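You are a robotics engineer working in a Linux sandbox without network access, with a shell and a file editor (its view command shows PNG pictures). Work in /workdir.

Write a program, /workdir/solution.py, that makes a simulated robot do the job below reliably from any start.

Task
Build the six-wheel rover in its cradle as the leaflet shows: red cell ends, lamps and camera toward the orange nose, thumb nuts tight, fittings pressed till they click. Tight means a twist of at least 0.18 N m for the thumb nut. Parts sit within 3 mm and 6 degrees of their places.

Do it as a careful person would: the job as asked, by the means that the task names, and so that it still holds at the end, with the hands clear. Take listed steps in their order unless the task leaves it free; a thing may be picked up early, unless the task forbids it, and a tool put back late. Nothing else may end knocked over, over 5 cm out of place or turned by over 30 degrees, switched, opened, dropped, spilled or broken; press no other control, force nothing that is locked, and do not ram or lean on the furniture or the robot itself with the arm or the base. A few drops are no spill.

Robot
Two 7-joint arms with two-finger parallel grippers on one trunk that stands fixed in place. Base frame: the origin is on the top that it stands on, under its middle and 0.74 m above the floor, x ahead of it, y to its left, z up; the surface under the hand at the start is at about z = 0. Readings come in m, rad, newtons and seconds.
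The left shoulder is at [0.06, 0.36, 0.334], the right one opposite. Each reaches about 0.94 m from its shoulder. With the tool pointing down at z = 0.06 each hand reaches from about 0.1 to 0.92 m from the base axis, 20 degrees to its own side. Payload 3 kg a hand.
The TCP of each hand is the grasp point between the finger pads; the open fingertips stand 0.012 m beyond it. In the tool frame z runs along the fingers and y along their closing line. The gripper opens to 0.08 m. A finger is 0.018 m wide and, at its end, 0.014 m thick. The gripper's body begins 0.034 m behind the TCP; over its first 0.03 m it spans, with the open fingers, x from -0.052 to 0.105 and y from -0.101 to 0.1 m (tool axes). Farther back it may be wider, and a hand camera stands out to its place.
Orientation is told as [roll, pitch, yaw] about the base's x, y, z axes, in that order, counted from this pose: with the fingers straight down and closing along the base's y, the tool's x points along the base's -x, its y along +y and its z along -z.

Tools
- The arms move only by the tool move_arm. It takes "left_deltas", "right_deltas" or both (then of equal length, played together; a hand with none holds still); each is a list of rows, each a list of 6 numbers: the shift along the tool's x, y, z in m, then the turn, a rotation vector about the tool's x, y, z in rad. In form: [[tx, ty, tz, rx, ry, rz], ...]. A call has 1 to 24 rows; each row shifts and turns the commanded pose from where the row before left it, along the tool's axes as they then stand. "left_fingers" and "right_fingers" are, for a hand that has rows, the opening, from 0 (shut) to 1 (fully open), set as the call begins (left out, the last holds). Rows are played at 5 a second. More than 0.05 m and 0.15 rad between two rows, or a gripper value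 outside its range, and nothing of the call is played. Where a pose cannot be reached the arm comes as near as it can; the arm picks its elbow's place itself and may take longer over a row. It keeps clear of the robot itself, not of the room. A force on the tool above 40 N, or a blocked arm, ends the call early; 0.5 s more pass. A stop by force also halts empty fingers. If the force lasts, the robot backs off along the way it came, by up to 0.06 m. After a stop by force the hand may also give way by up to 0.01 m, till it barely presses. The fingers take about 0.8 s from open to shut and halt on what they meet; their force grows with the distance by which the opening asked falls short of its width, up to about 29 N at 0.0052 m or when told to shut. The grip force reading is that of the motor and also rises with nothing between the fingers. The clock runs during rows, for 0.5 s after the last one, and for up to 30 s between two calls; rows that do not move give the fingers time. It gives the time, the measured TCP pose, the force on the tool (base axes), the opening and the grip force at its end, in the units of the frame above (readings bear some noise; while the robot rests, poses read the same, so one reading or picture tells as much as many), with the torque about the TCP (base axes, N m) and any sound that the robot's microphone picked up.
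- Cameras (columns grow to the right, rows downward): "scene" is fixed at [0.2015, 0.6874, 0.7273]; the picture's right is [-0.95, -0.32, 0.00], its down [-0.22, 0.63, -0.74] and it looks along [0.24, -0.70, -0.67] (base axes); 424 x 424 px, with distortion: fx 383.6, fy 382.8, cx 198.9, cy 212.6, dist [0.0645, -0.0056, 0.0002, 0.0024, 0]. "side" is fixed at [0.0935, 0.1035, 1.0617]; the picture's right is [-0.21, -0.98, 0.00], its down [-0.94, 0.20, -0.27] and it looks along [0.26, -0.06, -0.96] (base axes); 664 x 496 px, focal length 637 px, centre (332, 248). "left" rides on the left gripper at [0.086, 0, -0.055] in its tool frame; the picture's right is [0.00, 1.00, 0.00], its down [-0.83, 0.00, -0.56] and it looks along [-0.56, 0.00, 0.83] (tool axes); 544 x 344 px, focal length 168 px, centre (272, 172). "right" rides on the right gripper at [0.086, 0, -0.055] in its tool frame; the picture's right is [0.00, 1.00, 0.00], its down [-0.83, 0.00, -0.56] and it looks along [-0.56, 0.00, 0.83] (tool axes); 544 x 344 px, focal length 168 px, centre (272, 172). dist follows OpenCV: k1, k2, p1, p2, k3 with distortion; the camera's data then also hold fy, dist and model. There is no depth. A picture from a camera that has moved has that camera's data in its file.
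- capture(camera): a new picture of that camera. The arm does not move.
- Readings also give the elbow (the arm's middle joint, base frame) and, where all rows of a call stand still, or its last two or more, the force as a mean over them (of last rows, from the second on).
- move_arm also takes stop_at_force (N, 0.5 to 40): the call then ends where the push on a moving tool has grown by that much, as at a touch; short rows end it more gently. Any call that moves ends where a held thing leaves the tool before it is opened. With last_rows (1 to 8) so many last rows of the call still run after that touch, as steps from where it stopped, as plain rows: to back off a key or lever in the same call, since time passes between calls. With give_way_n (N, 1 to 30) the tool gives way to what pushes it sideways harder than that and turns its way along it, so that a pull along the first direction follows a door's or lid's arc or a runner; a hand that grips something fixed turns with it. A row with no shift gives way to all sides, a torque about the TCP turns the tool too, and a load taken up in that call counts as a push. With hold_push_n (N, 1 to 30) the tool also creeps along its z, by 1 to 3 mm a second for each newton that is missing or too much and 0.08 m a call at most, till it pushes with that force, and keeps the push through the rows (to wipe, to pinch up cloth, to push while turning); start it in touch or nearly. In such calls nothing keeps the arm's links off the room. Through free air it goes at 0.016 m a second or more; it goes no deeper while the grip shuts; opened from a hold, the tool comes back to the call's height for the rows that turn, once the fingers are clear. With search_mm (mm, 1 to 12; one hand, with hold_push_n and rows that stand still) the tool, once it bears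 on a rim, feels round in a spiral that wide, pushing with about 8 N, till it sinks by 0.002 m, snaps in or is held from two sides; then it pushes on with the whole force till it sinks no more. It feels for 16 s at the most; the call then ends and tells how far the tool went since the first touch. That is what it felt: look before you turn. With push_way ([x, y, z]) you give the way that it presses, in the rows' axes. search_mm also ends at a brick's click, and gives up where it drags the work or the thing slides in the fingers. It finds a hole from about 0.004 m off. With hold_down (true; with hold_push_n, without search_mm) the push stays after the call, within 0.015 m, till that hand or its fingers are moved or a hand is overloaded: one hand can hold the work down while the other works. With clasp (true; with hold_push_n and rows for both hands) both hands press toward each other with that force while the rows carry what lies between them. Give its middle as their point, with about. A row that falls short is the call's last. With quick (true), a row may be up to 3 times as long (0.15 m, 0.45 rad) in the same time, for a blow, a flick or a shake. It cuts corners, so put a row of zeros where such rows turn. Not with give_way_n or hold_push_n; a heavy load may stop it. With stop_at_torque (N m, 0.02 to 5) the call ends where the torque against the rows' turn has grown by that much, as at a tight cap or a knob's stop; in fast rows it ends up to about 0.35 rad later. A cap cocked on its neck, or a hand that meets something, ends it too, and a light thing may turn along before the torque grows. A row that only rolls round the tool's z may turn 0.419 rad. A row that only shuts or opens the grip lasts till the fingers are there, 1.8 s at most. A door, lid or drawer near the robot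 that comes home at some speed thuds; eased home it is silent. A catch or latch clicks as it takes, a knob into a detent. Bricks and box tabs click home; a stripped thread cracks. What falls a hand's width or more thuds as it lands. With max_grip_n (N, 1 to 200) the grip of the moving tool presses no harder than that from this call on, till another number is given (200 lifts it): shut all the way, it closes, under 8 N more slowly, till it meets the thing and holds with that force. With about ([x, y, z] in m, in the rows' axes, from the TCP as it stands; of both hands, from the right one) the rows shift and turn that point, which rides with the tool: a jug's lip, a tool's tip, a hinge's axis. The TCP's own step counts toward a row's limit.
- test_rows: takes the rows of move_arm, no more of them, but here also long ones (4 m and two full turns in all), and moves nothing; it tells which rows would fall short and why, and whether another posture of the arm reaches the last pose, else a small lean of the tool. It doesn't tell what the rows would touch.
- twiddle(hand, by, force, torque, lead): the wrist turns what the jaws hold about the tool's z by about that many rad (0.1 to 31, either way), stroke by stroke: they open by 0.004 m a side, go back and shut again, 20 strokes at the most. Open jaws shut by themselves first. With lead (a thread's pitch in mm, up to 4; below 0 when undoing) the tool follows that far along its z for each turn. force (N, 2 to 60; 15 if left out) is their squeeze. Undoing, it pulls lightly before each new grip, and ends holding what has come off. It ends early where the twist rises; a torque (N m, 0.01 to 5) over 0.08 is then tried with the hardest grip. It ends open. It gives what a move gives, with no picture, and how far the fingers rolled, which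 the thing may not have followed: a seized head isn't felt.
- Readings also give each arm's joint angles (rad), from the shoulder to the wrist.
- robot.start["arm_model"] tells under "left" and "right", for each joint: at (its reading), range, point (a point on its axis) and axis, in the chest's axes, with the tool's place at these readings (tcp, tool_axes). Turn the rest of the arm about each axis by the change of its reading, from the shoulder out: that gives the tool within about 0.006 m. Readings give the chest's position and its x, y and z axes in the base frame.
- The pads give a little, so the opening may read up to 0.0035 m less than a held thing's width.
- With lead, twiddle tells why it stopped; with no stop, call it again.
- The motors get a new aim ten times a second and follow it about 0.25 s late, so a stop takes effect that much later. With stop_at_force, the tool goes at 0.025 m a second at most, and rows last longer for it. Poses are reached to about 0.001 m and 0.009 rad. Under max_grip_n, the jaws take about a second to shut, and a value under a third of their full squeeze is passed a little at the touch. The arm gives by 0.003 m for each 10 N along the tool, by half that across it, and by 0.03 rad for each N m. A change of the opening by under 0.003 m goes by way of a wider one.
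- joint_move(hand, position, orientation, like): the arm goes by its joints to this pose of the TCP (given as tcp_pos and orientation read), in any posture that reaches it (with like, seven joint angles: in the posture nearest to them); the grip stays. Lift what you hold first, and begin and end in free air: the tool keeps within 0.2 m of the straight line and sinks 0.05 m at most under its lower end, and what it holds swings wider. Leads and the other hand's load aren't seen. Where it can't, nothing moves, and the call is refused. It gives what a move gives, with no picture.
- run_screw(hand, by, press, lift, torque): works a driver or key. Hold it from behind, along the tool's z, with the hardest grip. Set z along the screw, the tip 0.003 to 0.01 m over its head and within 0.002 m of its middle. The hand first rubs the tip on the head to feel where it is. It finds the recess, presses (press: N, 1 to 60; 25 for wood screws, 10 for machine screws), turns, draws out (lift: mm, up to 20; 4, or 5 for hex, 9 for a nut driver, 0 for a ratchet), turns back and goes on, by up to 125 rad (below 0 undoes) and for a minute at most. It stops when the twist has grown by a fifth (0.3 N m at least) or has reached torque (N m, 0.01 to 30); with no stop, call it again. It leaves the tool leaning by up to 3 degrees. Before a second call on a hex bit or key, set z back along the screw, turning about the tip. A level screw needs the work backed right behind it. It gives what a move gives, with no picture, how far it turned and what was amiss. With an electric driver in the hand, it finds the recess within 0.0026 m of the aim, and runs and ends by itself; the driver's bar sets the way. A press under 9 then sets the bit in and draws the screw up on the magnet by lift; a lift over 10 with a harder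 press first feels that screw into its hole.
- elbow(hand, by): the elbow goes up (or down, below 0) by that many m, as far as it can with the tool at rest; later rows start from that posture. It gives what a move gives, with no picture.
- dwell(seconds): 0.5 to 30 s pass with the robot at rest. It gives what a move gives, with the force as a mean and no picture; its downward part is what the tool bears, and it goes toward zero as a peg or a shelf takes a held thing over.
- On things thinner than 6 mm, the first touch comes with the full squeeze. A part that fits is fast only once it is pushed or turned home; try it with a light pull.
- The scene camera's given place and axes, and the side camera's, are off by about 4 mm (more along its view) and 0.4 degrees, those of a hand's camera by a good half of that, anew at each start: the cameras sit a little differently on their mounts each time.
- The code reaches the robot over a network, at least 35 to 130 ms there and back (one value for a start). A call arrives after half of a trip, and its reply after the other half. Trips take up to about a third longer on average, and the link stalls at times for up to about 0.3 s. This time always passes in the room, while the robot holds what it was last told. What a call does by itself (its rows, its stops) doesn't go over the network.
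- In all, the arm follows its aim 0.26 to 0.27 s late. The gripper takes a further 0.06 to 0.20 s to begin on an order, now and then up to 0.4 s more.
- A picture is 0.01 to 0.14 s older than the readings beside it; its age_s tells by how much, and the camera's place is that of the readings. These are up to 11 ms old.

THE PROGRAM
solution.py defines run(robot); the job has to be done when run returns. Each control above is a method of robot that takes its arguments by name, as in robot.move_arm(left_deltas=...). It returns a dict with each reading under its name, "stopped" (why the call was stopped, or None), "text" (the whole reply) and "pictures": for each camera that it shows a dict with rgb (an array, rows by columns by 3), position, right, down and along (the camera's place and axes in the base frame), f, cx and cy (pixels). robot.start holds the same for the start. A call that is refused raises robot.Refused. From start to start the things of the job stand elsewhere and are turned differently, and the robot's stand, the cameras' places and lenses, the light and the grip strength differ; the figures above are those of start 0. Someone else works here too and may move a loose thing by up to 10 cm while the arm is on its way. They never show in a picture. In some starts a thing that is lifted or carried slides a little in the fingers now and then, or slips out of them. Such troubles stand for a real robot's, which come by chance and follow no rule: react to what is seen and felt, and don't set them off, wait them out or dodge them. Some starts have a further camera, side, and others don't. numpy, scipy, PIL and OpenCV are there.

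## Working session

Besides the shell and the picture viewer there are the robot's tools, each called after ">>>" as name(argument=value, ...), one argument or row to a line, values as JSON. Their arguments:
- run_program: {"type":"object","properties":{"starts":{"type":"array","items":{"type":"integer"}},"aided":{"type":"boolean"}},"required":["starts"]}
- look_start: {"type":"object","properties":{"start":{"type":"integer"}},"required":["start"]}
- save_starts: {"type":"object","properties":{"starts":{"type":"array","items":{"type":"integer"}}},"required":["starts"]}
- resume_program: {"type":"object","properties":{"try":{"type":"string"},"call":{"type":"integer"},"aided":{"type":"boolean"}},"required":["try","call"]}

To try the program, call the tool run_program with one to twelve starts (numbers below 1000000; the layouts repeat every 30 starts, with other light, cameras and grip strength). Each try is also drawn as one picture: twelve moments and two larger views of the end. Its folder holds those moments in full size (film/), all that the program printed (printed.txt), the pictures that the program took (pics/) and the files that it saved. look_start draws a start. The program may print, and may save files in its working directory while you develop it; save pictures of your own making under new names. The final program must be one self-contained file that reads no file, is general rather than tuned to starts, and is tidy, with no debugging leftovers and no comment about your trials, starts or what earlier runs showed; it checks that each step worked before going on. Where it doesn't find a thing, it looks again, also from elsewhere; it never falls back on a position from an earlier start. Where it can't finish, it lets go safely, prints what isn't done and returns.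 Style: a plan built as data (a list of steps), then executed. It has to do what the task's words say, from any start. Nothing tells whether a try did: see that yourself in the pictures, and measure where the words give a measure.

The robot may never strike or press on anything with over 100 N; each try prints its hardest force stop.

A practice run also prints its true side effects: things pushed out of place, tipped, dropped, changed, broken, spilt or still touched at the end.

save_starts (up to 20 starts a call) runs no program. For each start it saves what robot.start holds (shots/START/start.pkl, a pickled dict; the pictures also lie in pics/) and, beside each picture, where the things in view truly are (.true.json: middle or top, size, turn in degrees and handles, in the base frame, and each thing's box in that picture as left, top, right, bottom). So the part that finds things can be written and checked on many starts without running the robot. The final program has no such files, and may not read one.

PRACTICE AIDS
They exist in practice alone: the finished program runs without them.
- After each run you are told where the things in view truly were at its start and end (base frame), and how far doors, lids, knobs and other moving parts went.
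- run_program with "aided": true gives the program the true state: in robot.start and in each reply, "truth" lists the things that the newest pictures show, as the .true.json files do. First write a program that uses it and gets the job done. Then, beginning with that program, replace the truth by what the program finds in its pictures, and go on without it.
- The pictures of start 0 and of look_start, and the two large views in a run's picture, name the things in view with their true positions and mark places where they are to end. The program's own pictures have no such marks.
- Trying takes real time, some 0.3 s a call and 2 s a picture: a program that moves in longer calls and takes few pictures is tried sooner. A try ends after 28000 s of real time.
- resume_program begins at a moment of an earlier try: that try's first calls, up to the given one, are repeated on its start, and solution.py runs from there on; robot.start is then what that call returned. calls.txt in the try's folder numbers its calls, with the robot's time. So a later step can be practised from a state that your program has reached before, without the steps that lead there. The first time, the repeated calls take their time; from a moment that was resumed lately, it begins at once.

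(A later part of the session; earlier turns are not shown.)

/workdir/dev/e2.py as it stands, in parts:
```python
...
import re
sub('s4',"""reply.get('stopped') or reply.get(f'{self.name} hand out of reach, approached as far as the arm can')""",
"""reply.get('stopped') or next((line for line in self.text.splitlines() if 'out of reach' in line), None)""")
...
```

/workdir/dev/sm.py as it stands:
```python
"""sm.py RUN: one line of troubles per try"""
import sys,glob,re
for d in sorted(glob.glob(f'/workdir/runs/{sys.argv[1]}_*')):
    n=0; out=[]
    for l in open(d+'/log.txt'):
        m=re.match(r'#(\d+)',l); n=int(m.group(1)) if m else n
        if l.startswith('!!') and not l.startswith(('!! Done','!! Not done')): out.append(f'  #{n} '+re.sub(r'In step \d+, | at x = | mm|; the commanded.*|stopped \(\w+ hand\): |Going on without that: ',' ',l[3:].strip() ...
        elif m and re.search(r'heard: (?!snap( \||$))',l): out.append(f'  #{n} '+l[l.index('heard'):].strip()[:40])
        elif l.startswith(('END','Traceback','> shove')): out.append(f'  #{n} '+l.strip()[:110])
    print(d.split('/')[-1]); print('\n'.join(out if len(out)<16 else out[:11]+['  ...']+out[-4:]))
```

View /workdir/runs/027_start5/film.png

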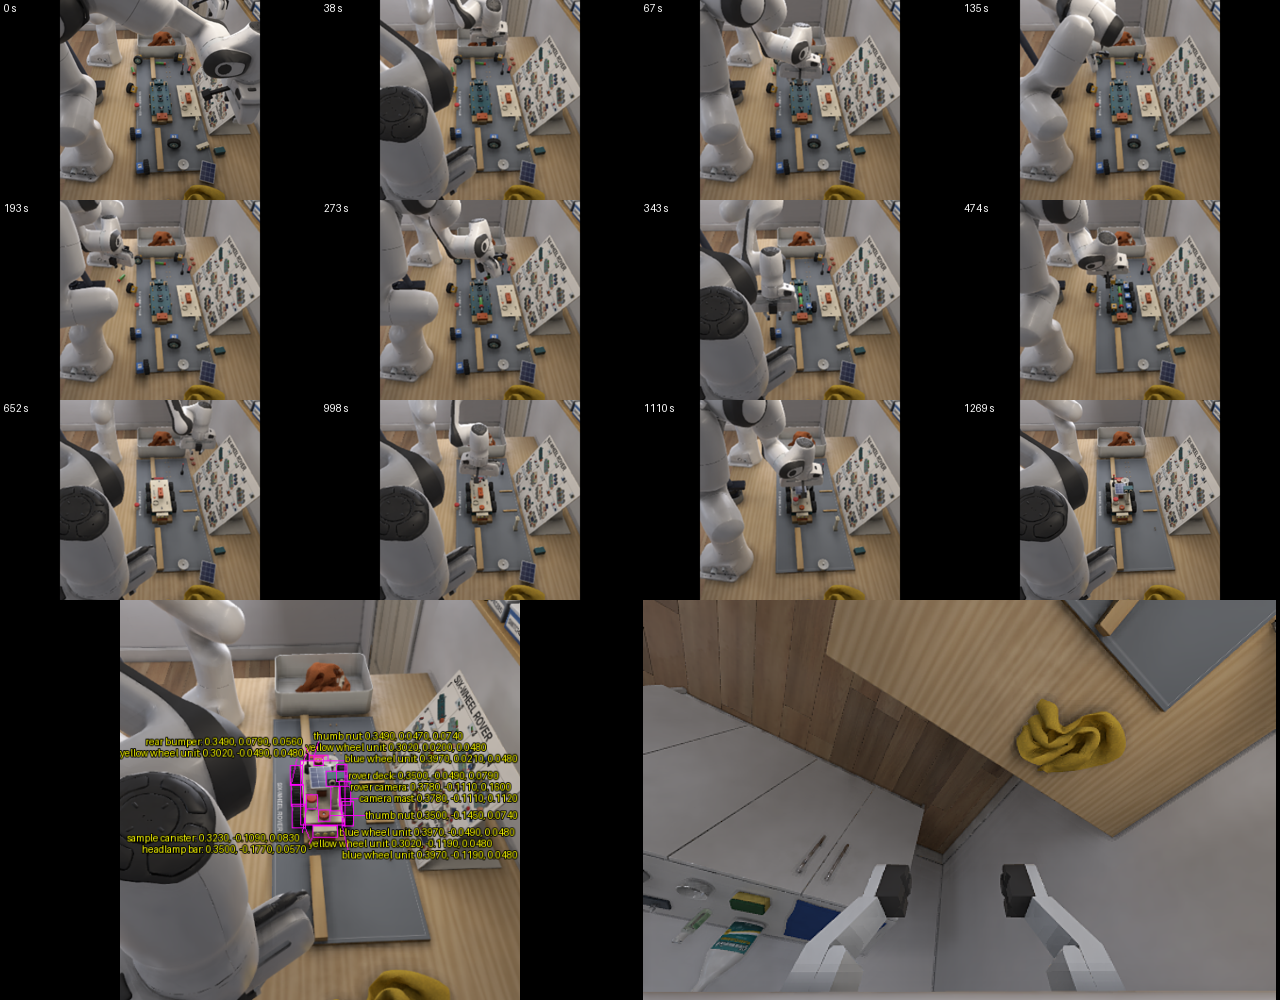

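>>> run_program(
  starts=[14,11,3,0,1,2,4,6],
)

```text
start 14: the program ran to its end; ended at 405 s after 283 calls; force stops 1, the hardest at 44 N; side effects: none; picture: runs/028_start14/film.png
truly, at the start (base frame, m): rover deck middle [0.495, 0.1, 0.036], turned -90.0 degrees; sample canister middle [0.427, -0.318, 0.017], turned 102.0 degrees; green cell middle [0.365, 0.419, 0.019], turned -52.0 degrees; green cell middle [0.38, 0.312, 0.019], turned -63.0 degrees; yellow wheel unit middle [0.273, 0.318, 0.039], turned -121.0 degrees; yellow wheel unit middle [0.243, 0.191, 0.039], turned 47.0 degrees; yellow wheel unit middle [0.282, 0.423, 0.036], turned -55.0 degrees; blue wheel unit middle [0.258, -0.102, 0.039], turned 2.0 degrees; blue wheel unit middle [0.179, 0.026, 0.026], turned -155.0 degrees; blue wheel unit middle [0.233, -0.182, 0.039], turned -36.0 degrees; headlamp bar middle [0.572, -0.27, 0.014], turned 107.0 degrees; rear bumper middle [0.416, 0.157, 0.018], turned -1.0 degrees; thumb nut middle [0.461, 0.424, 0.017], turned 58.0 degrees; thumb nut middle [0.424, 0.315, 0.017], turned 123.0 degrees; camera mast middle [0.5, -0.08, 0.055], turned -90.0 degrees; rover camera middle [0.566, -0.182, 0.011], turned 21.0 degrees
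truly, at the end (base frame, m): rover deck middle [0.495, 0.1, 0.036], turned -90.0 degrees; sample canister middle [0.427, -0.318, 0.017], turned 102.0 degrees; green cell middle [0.35, 0.14, 0.049], turned -91.0 degrees; green cell middle [0.35, 0.06, 0.05], turned -90.0 degrees; yellow wheel unit middle [0.284, 0.313, 0.033], turned -100.0 degrees; yellow wheel unit middle [0.303, 0.029, 0.048], turned -90.0 degrees; yellow wheel unit middle [0.282, 0.423, 0.036], turned -55.0 degrees; blue wheel unit middle [0.398, 0.03, 0.048], turned -90.0 degrees; blue wheel unit middle [0.398, 0.1, 0.048], turned -90.0 degrees; blue wheel unit middle [0.398, 0.17, 0.048], turned -90.0 degrees; headlamp bar middle [0.572, -0.271, 0.014], turned 107.0 degrees; rear bumper middle [0.591, 0.412, 0.008], turned -29.0 degrees; thumb nut middle [0.461, 0.424, 0.017], turned 58.0 degrees; thumb nut middle [0.424, 0.315, 0.017], turned 123.0 degrees; camera mast middle [0.5, -0.08, 0.055], turned -90.0 degrees; rover camera middle [0.566, -0.182, 0.011], turned 21.0 degrees
done 6 troubles 79 t=405 cpu 65 mem 284 Going on without that: the right hand did not arrive (right hand out of reach, approached as far as

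start 11: the program ran to its end; ended at 979 s after 658 calls; force stops 0; side effects: none; picture: runs/028_start11/film.png
truly, at the start (base frame, m): rover deck middle [0.482, 0.014, 0.036], turned -85.0 degrees; sample canister middle [0.364, -0.159, 0.027], turned -131.0 degrees; green cell middle [0.509, 0.178, 0.019], turned 23.0 degrees; green cell middle [0.588, 0.371, 0.009], turned 144.0 degrees; yellow wheel unit middle [0.313, 0.253, 0.039], turned -90.0 degrees; yellow wheel unit middle [0.258, 0.376, 0.039], turned -103.0 degrees; yellow wheel unit middle [0.233, 0.276, 0.039], turned 49.0 degrees; blue wheel unit middle [0.259, -0.296, 0.039], turned 148.0 degrees; blue wheel unit middle [0.259, -0.142, 0.039], turned -150.0 degrees; blue wheel unit middle [0.425, -0.3, 0.039], turned 107.0 degrees; headlamp bar middle [0.252, -0.004, 0.019], turned -115.0 degrees; rear bumper middle [0.418, 0.214, 0.018], turned -3.0 degrees; thumb nut middle [0.464, 0.372, 0.017], turned -13.0 degrees; thumb nut middle [0.351, 0.399, 0.017], turned -7.0 degrees; camera mast middle [0.5, -0.13, 0.055], turned -90.0 degrees; rover camera middle [0.445, -0.204, 0.021], turned -157.0 degrees
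truly, at the end (base frame, m): rover deck middle [0.482, 0.014, 0.036], turned -85.0 degrees; sample canister middle [0.364, -0.159, 0.027], turned -131.0 degrees; green cell middle [0.35, 0.09, 0.05], turned -91.0 degrees; green cell middle [0.35, 0.01, 0.049], turned -90.0 degrees; yellow wheel unit middle [0.314, 0.253, 0.039], turned -90.0 degrees; yellow wheel unit middle [0.259, 0.38, 0.039], turned -103.0 degrees; yellow wheel unit middle [0.236, 0.279, 0.039], turned 49.0 degrees; blue wheel unit middle [0.156, -0.248, 0.025], turned -108.0 degrees; blue wheel unit middle [0.397, -0.02, 0.048], turned -90.0 degrees; blue wheel unit middle [0.397, 0.12, 0.048], turned -90.0 degrees; headlamp bar middle [0.252, -0.004, 0.019], turned -115.0 degrees; rear bumper middle [0.418, 0.214, 0.018], turned -3.0 degrees; thumb nut middle [0.464, 0.372, 0.017], turned -13.0 degrees; thumb nut middle [0.351, 0.399, 0.017], turned -7.0 degrees; camera mast middle [0.5, -0.13, 0.055], turned -90.0 degrees; rover camera middle [0.445, -0.204, 0.021], turned -157.0 degrees
done 4 troubles 1 t=979 cpu 53 mem 281 CRASH RecursionError: maximum recursion depth exceeded

start 3: the program ran to its end; ended at 1056 s after 569 calls; force stops 0; side effects: none; picture: runs/028_start3/film.png
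truly, at the start (base frame, m): rover deck middle [0.495, -0.05, 0.036], turned -90.0 degrees; sample canister middle [0.259, -0.139, 0.027], turned -148.0 degrees; green cell middle [0.216, 0.052, 0.017], turned 13.0 degrees; green cell middle [0.468, 0.108, 0.019], turned 48.0 degrees; yellow wheel unit middle [0.377, 0.158, 0.039], turned 13.0 degrees; yellow wheel unit middle [0.518, 0.305, 0.039], turned 17.0 degrees; yellow wheel unit middle [0.604, 0.227, 0.023], turned -90.0 degrees; blue wheel unit middle [0.402, -0.34, 0.039], turned -176.0 degrees; blue wheel unit middle [0.229, -0.072, 0.039], turned -23.0 degrees; blue wheel unit middle [0.362, -0.451, 0.027], turned -178.0 degrees; headlamp bar middle [0.491, -0.457, 0.009], turned -112.0 degrees; rear bumper middle [0.247, 0.185, 0.018], turned 102.0 degrees; thumb nut middle [0.248, 0.272, 0.017], turned 68.0 degrees; thumb nut middle [0.362, 0.313, 0.017], turned 65.0 degrees; camera mast middle [0.5, -0.23, 0.055], turned -90.0 degrees; rover camera middle [0.233, -0.291, 0.021], turned 45.0 degrees
truly, at the end (base frame, m): rover deck middle [0.35, -0.05, 0.08], turned -91.0 degrees; sample canister middle [0.259, -0.139, 0.027], turned -148.0 degrees; green cell middle [0.349, -0.09, 0.05], turned -90.0 degrees; green cell middle [0.35, -0.01, 0.049], turned -91.0 degrees; yellow wheel unit middle [0.302, -0.12, 0.048], turned -91.0 degrees; yellow wheel unit middle [0.303, 0.02, 0.048], turned -91.0 degrees; yellow wheel unit middle [0.302, -0.05, 0.048], turned -91.0 degrees; blue wheel unit middle [0.398, 0.019, 0.048], turned -90.0 degrees; blue wheel unit middle [0.397, -0.12, 0.048], turned -90.0 degrees; blue wheel unit middle [0.397, -0.05, 0.048], turned -89.0 degrees; headlamp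 bar middle [0.349, -0.178, 0.057], turned -90.0 degrees; rear bumper middle [0.35, 0.078, 0.056], turned 90.0 degrees; thumb nut middle [0.349, -0.146, 0.074], turned 22.0 degrees; thumb nut middle [0.37, 0.361, 0.007], turned -27.0 degrees; camera mast middle [0.5, -0.23, 0.055], turned -90.0 degrees; rover camera middle [0.233, -0.291, 0.021], turned 45.0 degrees
done 12 troubles 83 t=1056 cpu 117 mem 280 Going on without that: there is no free way for the right hand

start 0: the program ran to its end; ended at 868 s after 613 calls; force stops 0; side effects: none; picture: runs/028_start0/film.png
truly, at the start (base frame, m): rover deck middle [0.487, 0.009, 0.036], turned -90.0 degrees; sample canister middle [0.509, -0.293, 0.027], turned 164.0 degrees; green cell middle [0.388, 0.318, 0.019], turned 149.0 degrees; green cell middle [0.17, 0.27, 0.009], turned 127.0 degrees; yellow wheel unit middle [0.566, 0.287, 0.026], turned 148.0 degrees; yellow wheel unit middle [0.313, 0.275, 0.039], turned -90.0 degrees; yellow wheel unit middle [0.226, 0.115, 0.029], turned -84.0 degrees; blue wheel unit middle [0.192, -0.062, 0.026], turned -9.0 degrees; blue wheel unit middle [0.399, -0.195, 0.039], turned -178.0 degrees; blue wheel unit middle [0.218, -0.118, 0.029], turned 89.0 degrees; headlamp bar middle [0.244, -0.345, 0.019], turned 39.0 degrees; rear bumper middle [0.276, 0.18, 0.018], turned -60.0 degrees; thumb nut middle [0.471, 0.34, 0.017], turned -23.0 degrees; thumb nut middle [0.375, 0.229, 0.017], turned -10.0 degrees; camera mast middle [0.5, -0.18, 0.055], turned -90.0 degrees; rover camera middle [0.378, -0.336, 0.021], turned 92.0 degrees
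truly, at the end (base frame, m): rover deck middle [0.487, 0.009, 0.036], turned -90.0 degrees; sample canister middle [0.509, -0.293, 0.027], turned 164.0 degrees; green cell middle [0.35, -0.04, 0.05], turned -89.0 degrees; green cell middle [0.17, 0.27, 0.009], turned 127.0 degrees; yellow wheel unit middle [0.566, 0.287, 0.026], turned 148.0 degrees; yellow wheel unit middle [0.313, 0.275, 0.039], turned -90.0 degrees; yellow wheel unit middle [0.226, 0.115, 0.029], turned -84.0 degrees; blue wheel unit middle [0.192, -0.062, 0.026], turned -9.0 degrees; blue wheel unit middle [0.399, -0.195, 0.039], turned -178.0 degrees; blue wheel unit middle [0.218, -0.118, 0.029], turned 89.0 degrees; headlamp bar middle [0.244, -0.345, 0.019], turned 39.0 degrees; rear bumper middle [0.276, 0.18, 0.018], turned -60.0 degrees; thumb nut middle [0.471, 0.34, 0.017], turned -23.0 degrees; thumb nut middle [0.375, 0.229, 0.017], turned -10.0 degrees; camera mast middle [0.5, -0.18, 0.055], turned -90.0 degrees; rover camera middle [0.378, -0.336, 0.021], turned 92.0 degrees
done 1 troubles 4 t=868 cpu 52 mem 285 CRASH RecursionError: maximum recursion depth exceeded

start 1: the program ran to its end; ended at 459 s after 281 calls; force stops 0; side effects: rv drive is still touched; picture: runs/028_start1/film.png
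truly, at the start (base frame, m): rover deck middle [0.495, 0.05, 0.036], turned -90.0 degrees; sample canister middle [0.536, -0.186, 0.027], turned -176.0 degrees; green cell middle [0.27, 0.219, 0.019], turned -23.0 degrees; green cell middle [0.357, 0.234, 0.019], turned -121.0 degrees; yellow wheel unit middle [0.247, 0.123, 0.039], turned -177.0 degrees; yellow wheel unit middle [0.516, 0.212, 0.039], turned -98.0 degrees; yellow wheel unit middle [0.244, 0.377, 0.039], turned -101.0 degrees; blue wheel unit middle [0.264, -0.26, 0.039], turned 114.0 degrees; blue wheel unit middle [0.42, -0.271, 0.039], turned 84.0 degrees; blue wheel unit middle [0.337, -0.297, 0.039], turned -90.0 degrees; headlamp bar middle [0.248, -0.041, 0.019], turned 0.0 degrees; rear bumper middle [0.454, 0.278, 0.018], turned -41.0 degrees; thumb nut middle [0.537, 0.301, 0.017], turned 114.0 degrees; thumb nut middle [0.475, 0.385, 0.017], turned -108.0 degrees; camera mast middle [0.5, -0.13, 0.055], turned -90.0 degrees; rover camera middle [0.513, -0.363, 0.011], turned 156.0 degrees
truly, at the end (base frame, m): rover deck middle [0.495, 0.05, 0.036], turned -90.0 degrees; sample canister middle [0.536, -0.186, 0.027], turned -176.0 degrees; green cell middle [0.35, 0.01, 0.049], turned -90.0 degrees; green cell middle [0.35, 0.09, 0.049], turned -90.0 degrees; yellow wheel unit middle [0.303, -0.02, 0.048], turned -90.0 degrees; yellow wheel unit middle [0.302, 0.12, 0.048], turned -90.0 degrees; yellow wheel unit middle [0.264, 0.405, 0.106], turned -87.0 degrees; blue wheel unit middle [0.398, 0.05, 0.048], turned -90.0 degrees; blue wheel unit middle [0.397, 0.12, 0.048], turned -90.0 degrees; blue wheel unit middle [0.398, -0.02, 0.048], turned -90.0 degrees; headlamp bar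 middle [0.248, -0.041, 0.019], turned 0.0 degrees; rear bumper middle [0.454, 0.278, 0.018], turned -41.0 degrees; thumb nut middle [0.537, 0.301, 0.017], turned 114.0 degrees; thumb nut middle [0.475, 0.385, 0.017], turned -108.0 degrees; camera mast middle [0.5, -0.13, 0.055], turned -90.0 degrees; rover camera middle [0.513, -0.363, 0.011], turned 156.0 degrees
done 7 troubles 25 t=459 cpu 84 mem 281 Going on without that: the right hand did not arrive (right hand out of reach, approached as far as

start 2: the program ran to its end; ended at 174 s after 99 calls; force stops 0; side effects: none; picture: runs/028_start2/film.png
truly, at the start (base frame, m): rover deck middle [0.495, 0.05, 0.036], turned -90.0 degrees; sample canister middle [0.451, -0.136, 0.027], turned -37.0 degrees; green cell middle [0.364, 0.378, 0.019], turned -90.0 degrees; green cell middle [0.231, 0.414, 0.019], turned -7.0 degrees; yellow wheel unit middle [0.214, 0.297, 0.029], turned -114.0 degrees; yellow wheel unit middle [0.234, 0.149, 0.039], turned 161.0 degrees; yellow wheel unit middle [0.655, 0.371, 0.023], turned -150.0 degrees; blue wheel unit middle [0.265, -0.198, 0.039], turned -101.0 degrees; blue wheel unit middle [0.337, -0.225, 0.039], turned -90.0 degrees; blue wheel unit middle [0.272, -0.294, 0.039], turned 90.0 degrees; headlamp bar middle [0.231, 0.033, 0.019], turned -143.0 degrees; rear bumper middle [0.447, 0.207, 0.018], turned -36.0 degrees; thumb nut middle [0.477, 0.355, 0.017], turned 57.0 degrees; thumb nut middle [0.426, 0.361, 0.017], turned 114.0 degrees; camera mast middle [0.5, -0.13, 0.055], turned -90.0 degrees; rover camera middle [0.226, -0.059, 0.021], turned -97.0 degrees
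truly, at the end (base frame, m): rover deck middle [0.495, 0.05, 0.036], turned -90.0 degrees; sample canister middle [0.451, -0.136, 0.027], turned -37.0 degrees; green cell middle [0.35, 0.01, 0.05], turned -90.0 degrees; green cell middle [0.211, 0.41, 0.016], turned -1.0 degrees; yellow wheel unit middle [0.214, 0.297, 0.029], turned -114.0 degrees; yellow wheel unit middle [0.234, 0.149, 0.039], turned 161.0 degrees; yellow wheel unit middle [0.655, 0.371, 0.023], turned -150.0 degrees; blue wheel unit middle [0.265, -0.198, 0.039], turned -101.0 degrees; blue wheel unit middle [0.337, -0.225, 0.039], turned -90.0 degrees; blue wheel unit middle [0.272, -0.294, 0.039], turned 90.0 degrees; headlamp bar middle [0.231, 0.033, 0.019], turned -143.0 degrees; rear bumper middle [0.447, 0.207, 0.018], turned -36.0 degrees; thumb nut middle [0.477, 0.355, 0.017], turned 57.0 degrees; thumb nut middle [0.426, 0.361, 0.017], turned 114.0 degrees; camera mast middle [0.5, -0.13, 0.055], turned -90.0 degrees; rover camera middle [0.226, -0.059, 0.021], turned -97.0 degrees
done 1 troubles 33 t=174 cpu 56 mem 284 CRASH AttributeError: 'float' object has no attribute 'clip'

start 4: the program ran to its end; ended at 539 s after 339 calls; force stops 0; side effects: none; picture: runs/028_start4/film.png
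truly, at the start (base frame, m): rover deck middle [0.495, 0.05, 0.036], turned -90.0 degrees; sample canister middle [0.267, -0.042, 0.027], turned 157.0 degrees; green cell middle [0.235, 0.391, 0.019], turned -125.0 degrees; green cell middle [0.451, 0.394, 0.019], turned -50.0 degrees; yellow wheel unit middle [0.358, 0.326, 0.039], turned 64.0 degrees; yellow wheel unit middle [0.25, 0.032, 0.039], turned 85.0 degrees; yellow wheel unit middle [0.241, 0.31, 0.039], turned 94.0 degrees; blue wheel unit middle [0.407, -0.206, 0.039], turned 179.0 degrees; blue wheel unit middle [0.251, -0.233, 0.039], turned 88.0 degrees; blue wheel unit middle [0.566, -0.31, 0.026], turned -93.0 degrees; headlamp bar middle [0.563, -0.202, 0.009], turned 174.0 degrees; rear bumper middle [0.562, 0.326, 0.014], turned 132.0 degrees; thumb nut middle [0.453, 0.275, 0.017], turned 69.0 degrees; thumb nut middle [0.553, 0.398, 0.012], turned -29.0 degrees; camera mast middle [0.5, -0.13, 0.055], turned -90.0 degrees; rover camera middle [0.267, -0.337, 0.019], turned 120.0 degrees
truly, at the end (base frame, m): rover deck middle [0.495, 0.05, 0.036], turned -90.0 degrees; sample canister middle [0.267, -0.042, 0.027], turned 157.0 degrees; green cell middle [0.235, 0.391, 0.019], turned -125.0 degrees; green cell middle [0.35, 0.01, 0.049], turned -90.0 degrees; yellow wheel unit middle [0.358, 0.326, 0.039], turned 64.0 degrees; yellow wheel unit middle [0.25, 0.032, 0.039], turned 85.0 degrees; yellow wheel unit middle [0.241, 0.31, 0.039], turned 94.0 degrees; blue wheel unit middle [0.407, -0.206, 0.039], turned 179.0 degrees; blue wheel unit middle [0.251, -0.233, 0.039], turned 88.0 degrees; blue wheel unit middle [0.566, -0.31, 0.026], turned -93.0 degrees; headlamp bar middle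 [0.563, -0.202, 0.009], turned 174.0 degrees; rear bumper middle [0.562, 0.326, 0.014], turned 132.0 degrees; thumb nut middle [0.453, 0.275, 0.017], turned 69.0 degrees; camera mast middle [0.5, -0.13, 0.055], turned -90.0 degrees; rover camera middle [0.267, -0.337, 0.019], turned 120.0 degrees; radio dish middle [0.366, -0.297, 0.033], turned -5.0 degrees
done 1 troubles 24 t=539 cpu 87 mem 280 Giving up: step 2, cell at x = -40 mm does not succeed.

start 6: the program ran to its end; ended at 1280 s after 618 calls; force stops 0; side effects: none; picture: runs/028_start6/film.png
truly, at the start (base frame, m): rover deck middle [0.495, -0.05, 0.036], turned -90.0 degrees; sample canister middle [0.442, -0.263, 0.027], turned 11.0 degrees; green cell middle [0.372, 0.139, 0.019], turned -82.0 degrees; green cell middle [0.459, 0.227, 0.019], turned -72.0 degrees; yellow wheel unit middle [0.313, 0.153, 0.039], turned -90.0 degrees; yellow wheel unit middle [0.569, 0.281, 0.026], turned 57.0 degrees; yellow wheel unit middle [0.232, 0.254, 0.039], turned 52.0 degrees; blue wheel unit middle [0.243, -0.313, 0.039], turned -110.0 degrees; blue wheel unit middle [0.59, -0.356, 0.023], turned -167.0 degrees; blue wheel unit middle [0.351, -0.474, 0.023], turned -22.0 degrees; headlamp bar middle [0.267, -0.106, 0.019], turned -6.0 degrees; rear bumper middle [0.465, 0.103, 0.018], turned 85.0 degrees; thumb nut middle [0.564, 0.19, 0.007], turned -167.0 degrees; thumb nut middle [0.208, 0.127, 0.007], turned -176.0 degrees; camera mast middle [0.5, -0.23, 0.055], turned -90.0 degrees; rover camera middle [0.435, -0.45, 0.015], turned -74.0 degrees
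truly, at the end (base frame, m): rover deck middle [0.349, -0.051, 0.079], turned -90.0 degrees; sample canister middle [0.322, -0.111, 0.083], turned 124.0 degrees; green cell middle [0.35, -0.01, 0.05], turned -89.0 degrees; green cell middle [0.35, -0.09, 0.049], turned -90.0 degrees; yellow wheel unit middle [0.302, -0.12, 0.048], turned -90.0 degrees; yellow wheel unit middle [0.302, -0.05, 0.048], turned -90.0 degrees; yellow wheel unit middle [0.302, 0.02, 0.048], turned -90.0 degrees; blue wheel unit middle [0.397, -0.12, 0.048], turned -90.0 degrees; blue wheel unit middle [0.397, 0.02, 0.048], turned -90.0 degrees; blue wheel unit middle [0.397, -0.05, 0.048], turned -90.0 degrees; headlamp bar middle [0.35, -0.178, 0.057], turned -90.0 degrees; rear bumper middle [0.35, 0.078, 0.056], turned 89.0 degrees; thumb nut middle [0.35, 0.046, 0.074], turned -132.0 degrees; thumb nut middle [0.35, -0.146, 0.074], turned 163.0 degrees; camera mast middle [0.377, -0.113, 0.112], turned -90.0 degrees; rover camera middle [0.377, -0.113, 0.16], turned -90.0 degrees
done 19 troubles 1 t=1279 cpu 83 mem 280
```

```bash
cd /workdir; python dev/sm.py 028 | sed 's/hand out of reach, approached as far as the arm can/OOR/' | cut -c1-150
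```

```text
028_start0
  #66  cell 40 : the fingers did not get down to the cell.
  #82  cell 40 : the fingers did not get down to the cell.
  #94  cell 40 : the right hand was stopped: stopped in row 1 (right hand): the held thing left the tool 
  #613 Traceback (most recent call last):
  #613 END done 1 troubles 4 t=868 cpu 52 mem 285 CRASH RecursionError: maximum recursion depth exceeded
028_start1
  #84  cell -40 : the fingers did not get down to the cell.
  #90  cell -40 : things have been moved.
  #126  blue wheel 70 : the left hand did not arrive (stopped in row 1 (left hand): the held thing left the tool 
  #248 > shove yellow wheel right c=3.17 tilt 20 w=0.0 g=[-7, 110, 7] at [-381, -99, 27] up [-0.15 -0.    0.99] [-34,
  #263  yellow wheel 0 : things have been moved.
  #280  yellow wheel 0 : there is no free way for the right hand.
  #280  yellow wheel 0 : there is no free way for the right hand.
  #280  yellow wheel 0 : there is no free way for the right hand.
  #280  yellow wheel 0 : there is no free way for the right hand.
  #280  yellow wheel 0 : there is no free way for the right hand.
  #280  yellow wheel 0 : there is no free way for the right hand.
  ...
  #280 Giving up: step 4, yellow wheel 0  does not succeed.
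  #280  there is no free way for the right hand
  #281  the right hand did not arrive (right OOR: row 1 (row 1: the arm would meet the ot
  #281 END done 7 troubles 25 t=459 cpu 84 mem 281 Going on without that: the right hand did not arrive (right hand o
028_start11
  #658 Traceback (most recent call last):
  #658 END done 4 troubles 1 t=979 cpu 53 mem 281 CRASH RecursionError: maximum recursion depth exceeded
028_start14
  #225  yellow wheel -70 : the right hand did not arrive (stopped in row 4 (right hand): the force on the tool passed its limit at 44 N (
  #226  the right hand did not arrive (right OOR: row 1 (row 1: the arm would meet the ot
  #227  the right hand did not arrive (right OOR: row 1 (row 1: the arm would meet the ot
  #228  the right hand did not arrive (right OOR: row 1 (row 1: the arm would meet the ot
  #228  yellow wheel -70 : no camera gets to look there.
  #229  the right hand did not arrive (right OOR: row 1 (row 1: the arm would meet the ot
  #230  the right hand did not arrive (right OOR: row 1 (row 1: the arm would meet the ot
  #231  the right hand did not arrive (right OOR: row 1 (row 1: the arm would meet the ot
  #231  yellow wheel -70 : no camera gets to look there.
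  #232  the right hand did not arrive (right OOR: row 1 (row 1: the arm would meet the ot
  #233  the right hand did not arrive (right OOR: row 1 (row 1: the arm would meet the ot
  ...
  #282  yellow wheel -70 : no camera gets to look there.
  #282 Giving up: step 4, yellow wheel -70  does not succeed.
  #283  the right hand did not arrive (right OOR: row 1 (row 1: the arm would meet the ot
  #283 END done 6 troubles 79 t=405 cpu 65 mem 284 Going on without that: the right hand did not arrive (right hand o
028_start2
  #79 > shove cell right c=6.30 tilt 20 w=0.0 g=[86, 12, 25] at [-359, -154, 9] up [ 0.02 -0.07  1.  ] [0, -36, 0]
  #99  the right hand did not arrive (right OOR: row 4 (row 4: the arm would meet the ot
  #99  there is no free way for the right hand
  #99  there is no free way for the right hand
  #99  no camera gets to look there
  #99  there is no free way for the right hand
  #99  there is no free way for the right hand
  #99  there is no free way for the right hand
  #99  no camera gets to look there
  #99  there is no free way for the right hand
  #99  there is no free way for the right hand
  ...
  #99  there is no free way for the right hand
  #99  no camera gets to look there
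  #99 Traceback (most recent call last):
  #99 END done 1 troubles 33 t=174 cpu 56 mem 284 CRASH AttributeError: 'float' object has no attribute 'clip'
028_start3
  #221  yellow wheel 0 : there is no free way for the left hand.
  #304  lamp bar 128 : things have been moved.
  #400 > shove thumb nut left c=1.11 tilt 40 w=0.0 g=[61, -72, 19] at [-291, 11, 10] up [-0.02 -0.02  1.  ] [72, 0, 0
  #416 > shove thumb nut left c=4.05 tilt 40 w=0.0 g=[-91, 14, 18] at [-283, 10, 10] up [-0.01 -0.01  1.  ] [72, 0, 0
  #430 > shove thumb nut right c=3.22 tilt 20 w=0.0 g=[39, 51, 18] at [-388, 9, 10] up [0.01 0.   1.  ] [-36, 0, 0]
  #448 > shove thumb nut right c=19.53 tilt 40 w=0.0 g=[2, 75, 11] at [-385, 49, 7] up [-0.53  0.21  0.82] [0, 36, 0]
  #475  thumb nut -96 : the fingers shut to 0  on the thumb nut.
  #497  thumb nut -96 : things have been moved.
  #497  there is no free way for the right hand
  #497  there is no free way for the right hand
  #506  the left hand did not arrive (left OOR: row 3 (row 3: the arm would meet the robo
  ...
  #569  thumb nut -96 : no camera gets to look there.
  #569 Giving up: step 7, thumb nut -96  does not succeed.
  #569  there is no free way for the right hand
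  #569 END done 12 troubles 83 t=1056 cpu 117 mem 280 Going on without that: there is no free way for the right hand
028_start4
  #61  cell 40 : there is no free way for the right hand.
  #72  cell 40 : there is no free way for the right hand.
  #79 > shove cell left c=0.93 tilt 20 w=0.0 g=[-123, -2, 25] at [-295, 152, 10] up [0.   0.11 0.99] [51, 51, 0]
  #96  cell 40 : things have been moved.
  #128  cell -40 : there is no free way for the right hand.
  #138  cell -40 : there is no free way for the right hand.
  #149  cell -40 : there is no free way for the right hand.
  #160  cell -40 : there is no free way for the right hand.
  #171  cell -40 : there is no free way for the right hand.
  #182  cell -40 : there is no free way for the right hand.
  #193  cell -40 : there is no free way for the right hand.
  ...
  #324  cell -40 : there is no free way for the right hand.
  #335  cell -40 : there is no free way for the right hand.
  #335 Giving up: step 2, cell -40  does not succeed.
  #339 END done 1 troubles 24 t=539 cpu 87 mem 280 Giving up: step 2, cell at x = -40 mm does not succeed.
028_start6
  #152  blue wheel -70 : the right hand did not arrive (stopped in row 1 (right hand): the force on the tool changed by as much as was as
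  #618 END done 19 troubles 1 t=1279 cpu 83 mem 280
```

```bash
cd /workdir && wc -l src/* dev/*.py && cat src/s1_geometry.py src/s4_arm.py
```

```text
      0 src/__pycache__
      6 src/head.txt
    299 src/s10_planning.py
    174 src/s11_handling.py
    147 src/s12_job.py
    242 src/s1_geometry.py
    145 src/s2_models.py
    193 src/s3_vision.py
    182 src/s4_arm.py
    122 src/s5_room.py
    158 src/s6_motion.py
    207 src/s7_kinds.py
    244 src/s8_finding.py
    256 src/s9_scene.py
     16 dev/ana.py
     38 dev/ba.py
     35 dev/base.py
      6 dev/build.py
     17 dev/data.py
     28 dev/det.py
     86 dev/e1.py
    175 dev/e2.py
     89 dev/e3.py
      7 dev/e4.py
     10 dev/ed.py
     85 dev/exp.py
     32 dev/fit_chassis.py
     51 dev/fit_parts.py
     79 dev/harness.py
     42 dev/kin.py
     12 dev/lg.py
    111 dev/mfit.py
     86 dev/off.py
     25 dev/pal.py
     56 dev/plan.py
     29 dev/rec.py
     13 dev/room.py
     11 dev/show.py
     10 dev/sm.py
     24 dev/survey.py
     16 dev/t10.py
     23 dev/t11.py
      5 dev/t12.py
      9 dev/t13.py
     19 dev/t14.py
     23 dev/t15.py
     14 dev/t16.py
     11 dev/t17.py
     11 dev/t18.py
     12 dev/t19.py
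     15 dev/t2.py
      5 dev/t20.py
     11 dev/t21.py
     11 dev/t22.py
      5 dev/t23.py
     26 dev/t24.py
     17 dev/t25.py
     24 dev/t26.py
     10 dev/t27.py
      6 dev/t28.py
      6 dev/t29.py
     13 dev/t3.py
     11 dev/t30.py
     11 dev/t31.py
     15 dev/t32.py
     23 dev/t33.py
     25 dev/t34.py
     24 dev/t35.py
      7 dev/t36.py
     13 dev/t37.py
     20 dev/t4.py
     17 dev/t5.py
     23 dev/t6.py
     19 dev/t7.py
      4 dev/t8.py
     29 dev/t9.py
   4081 totalwc: src/__pycache__: Is a directory
```

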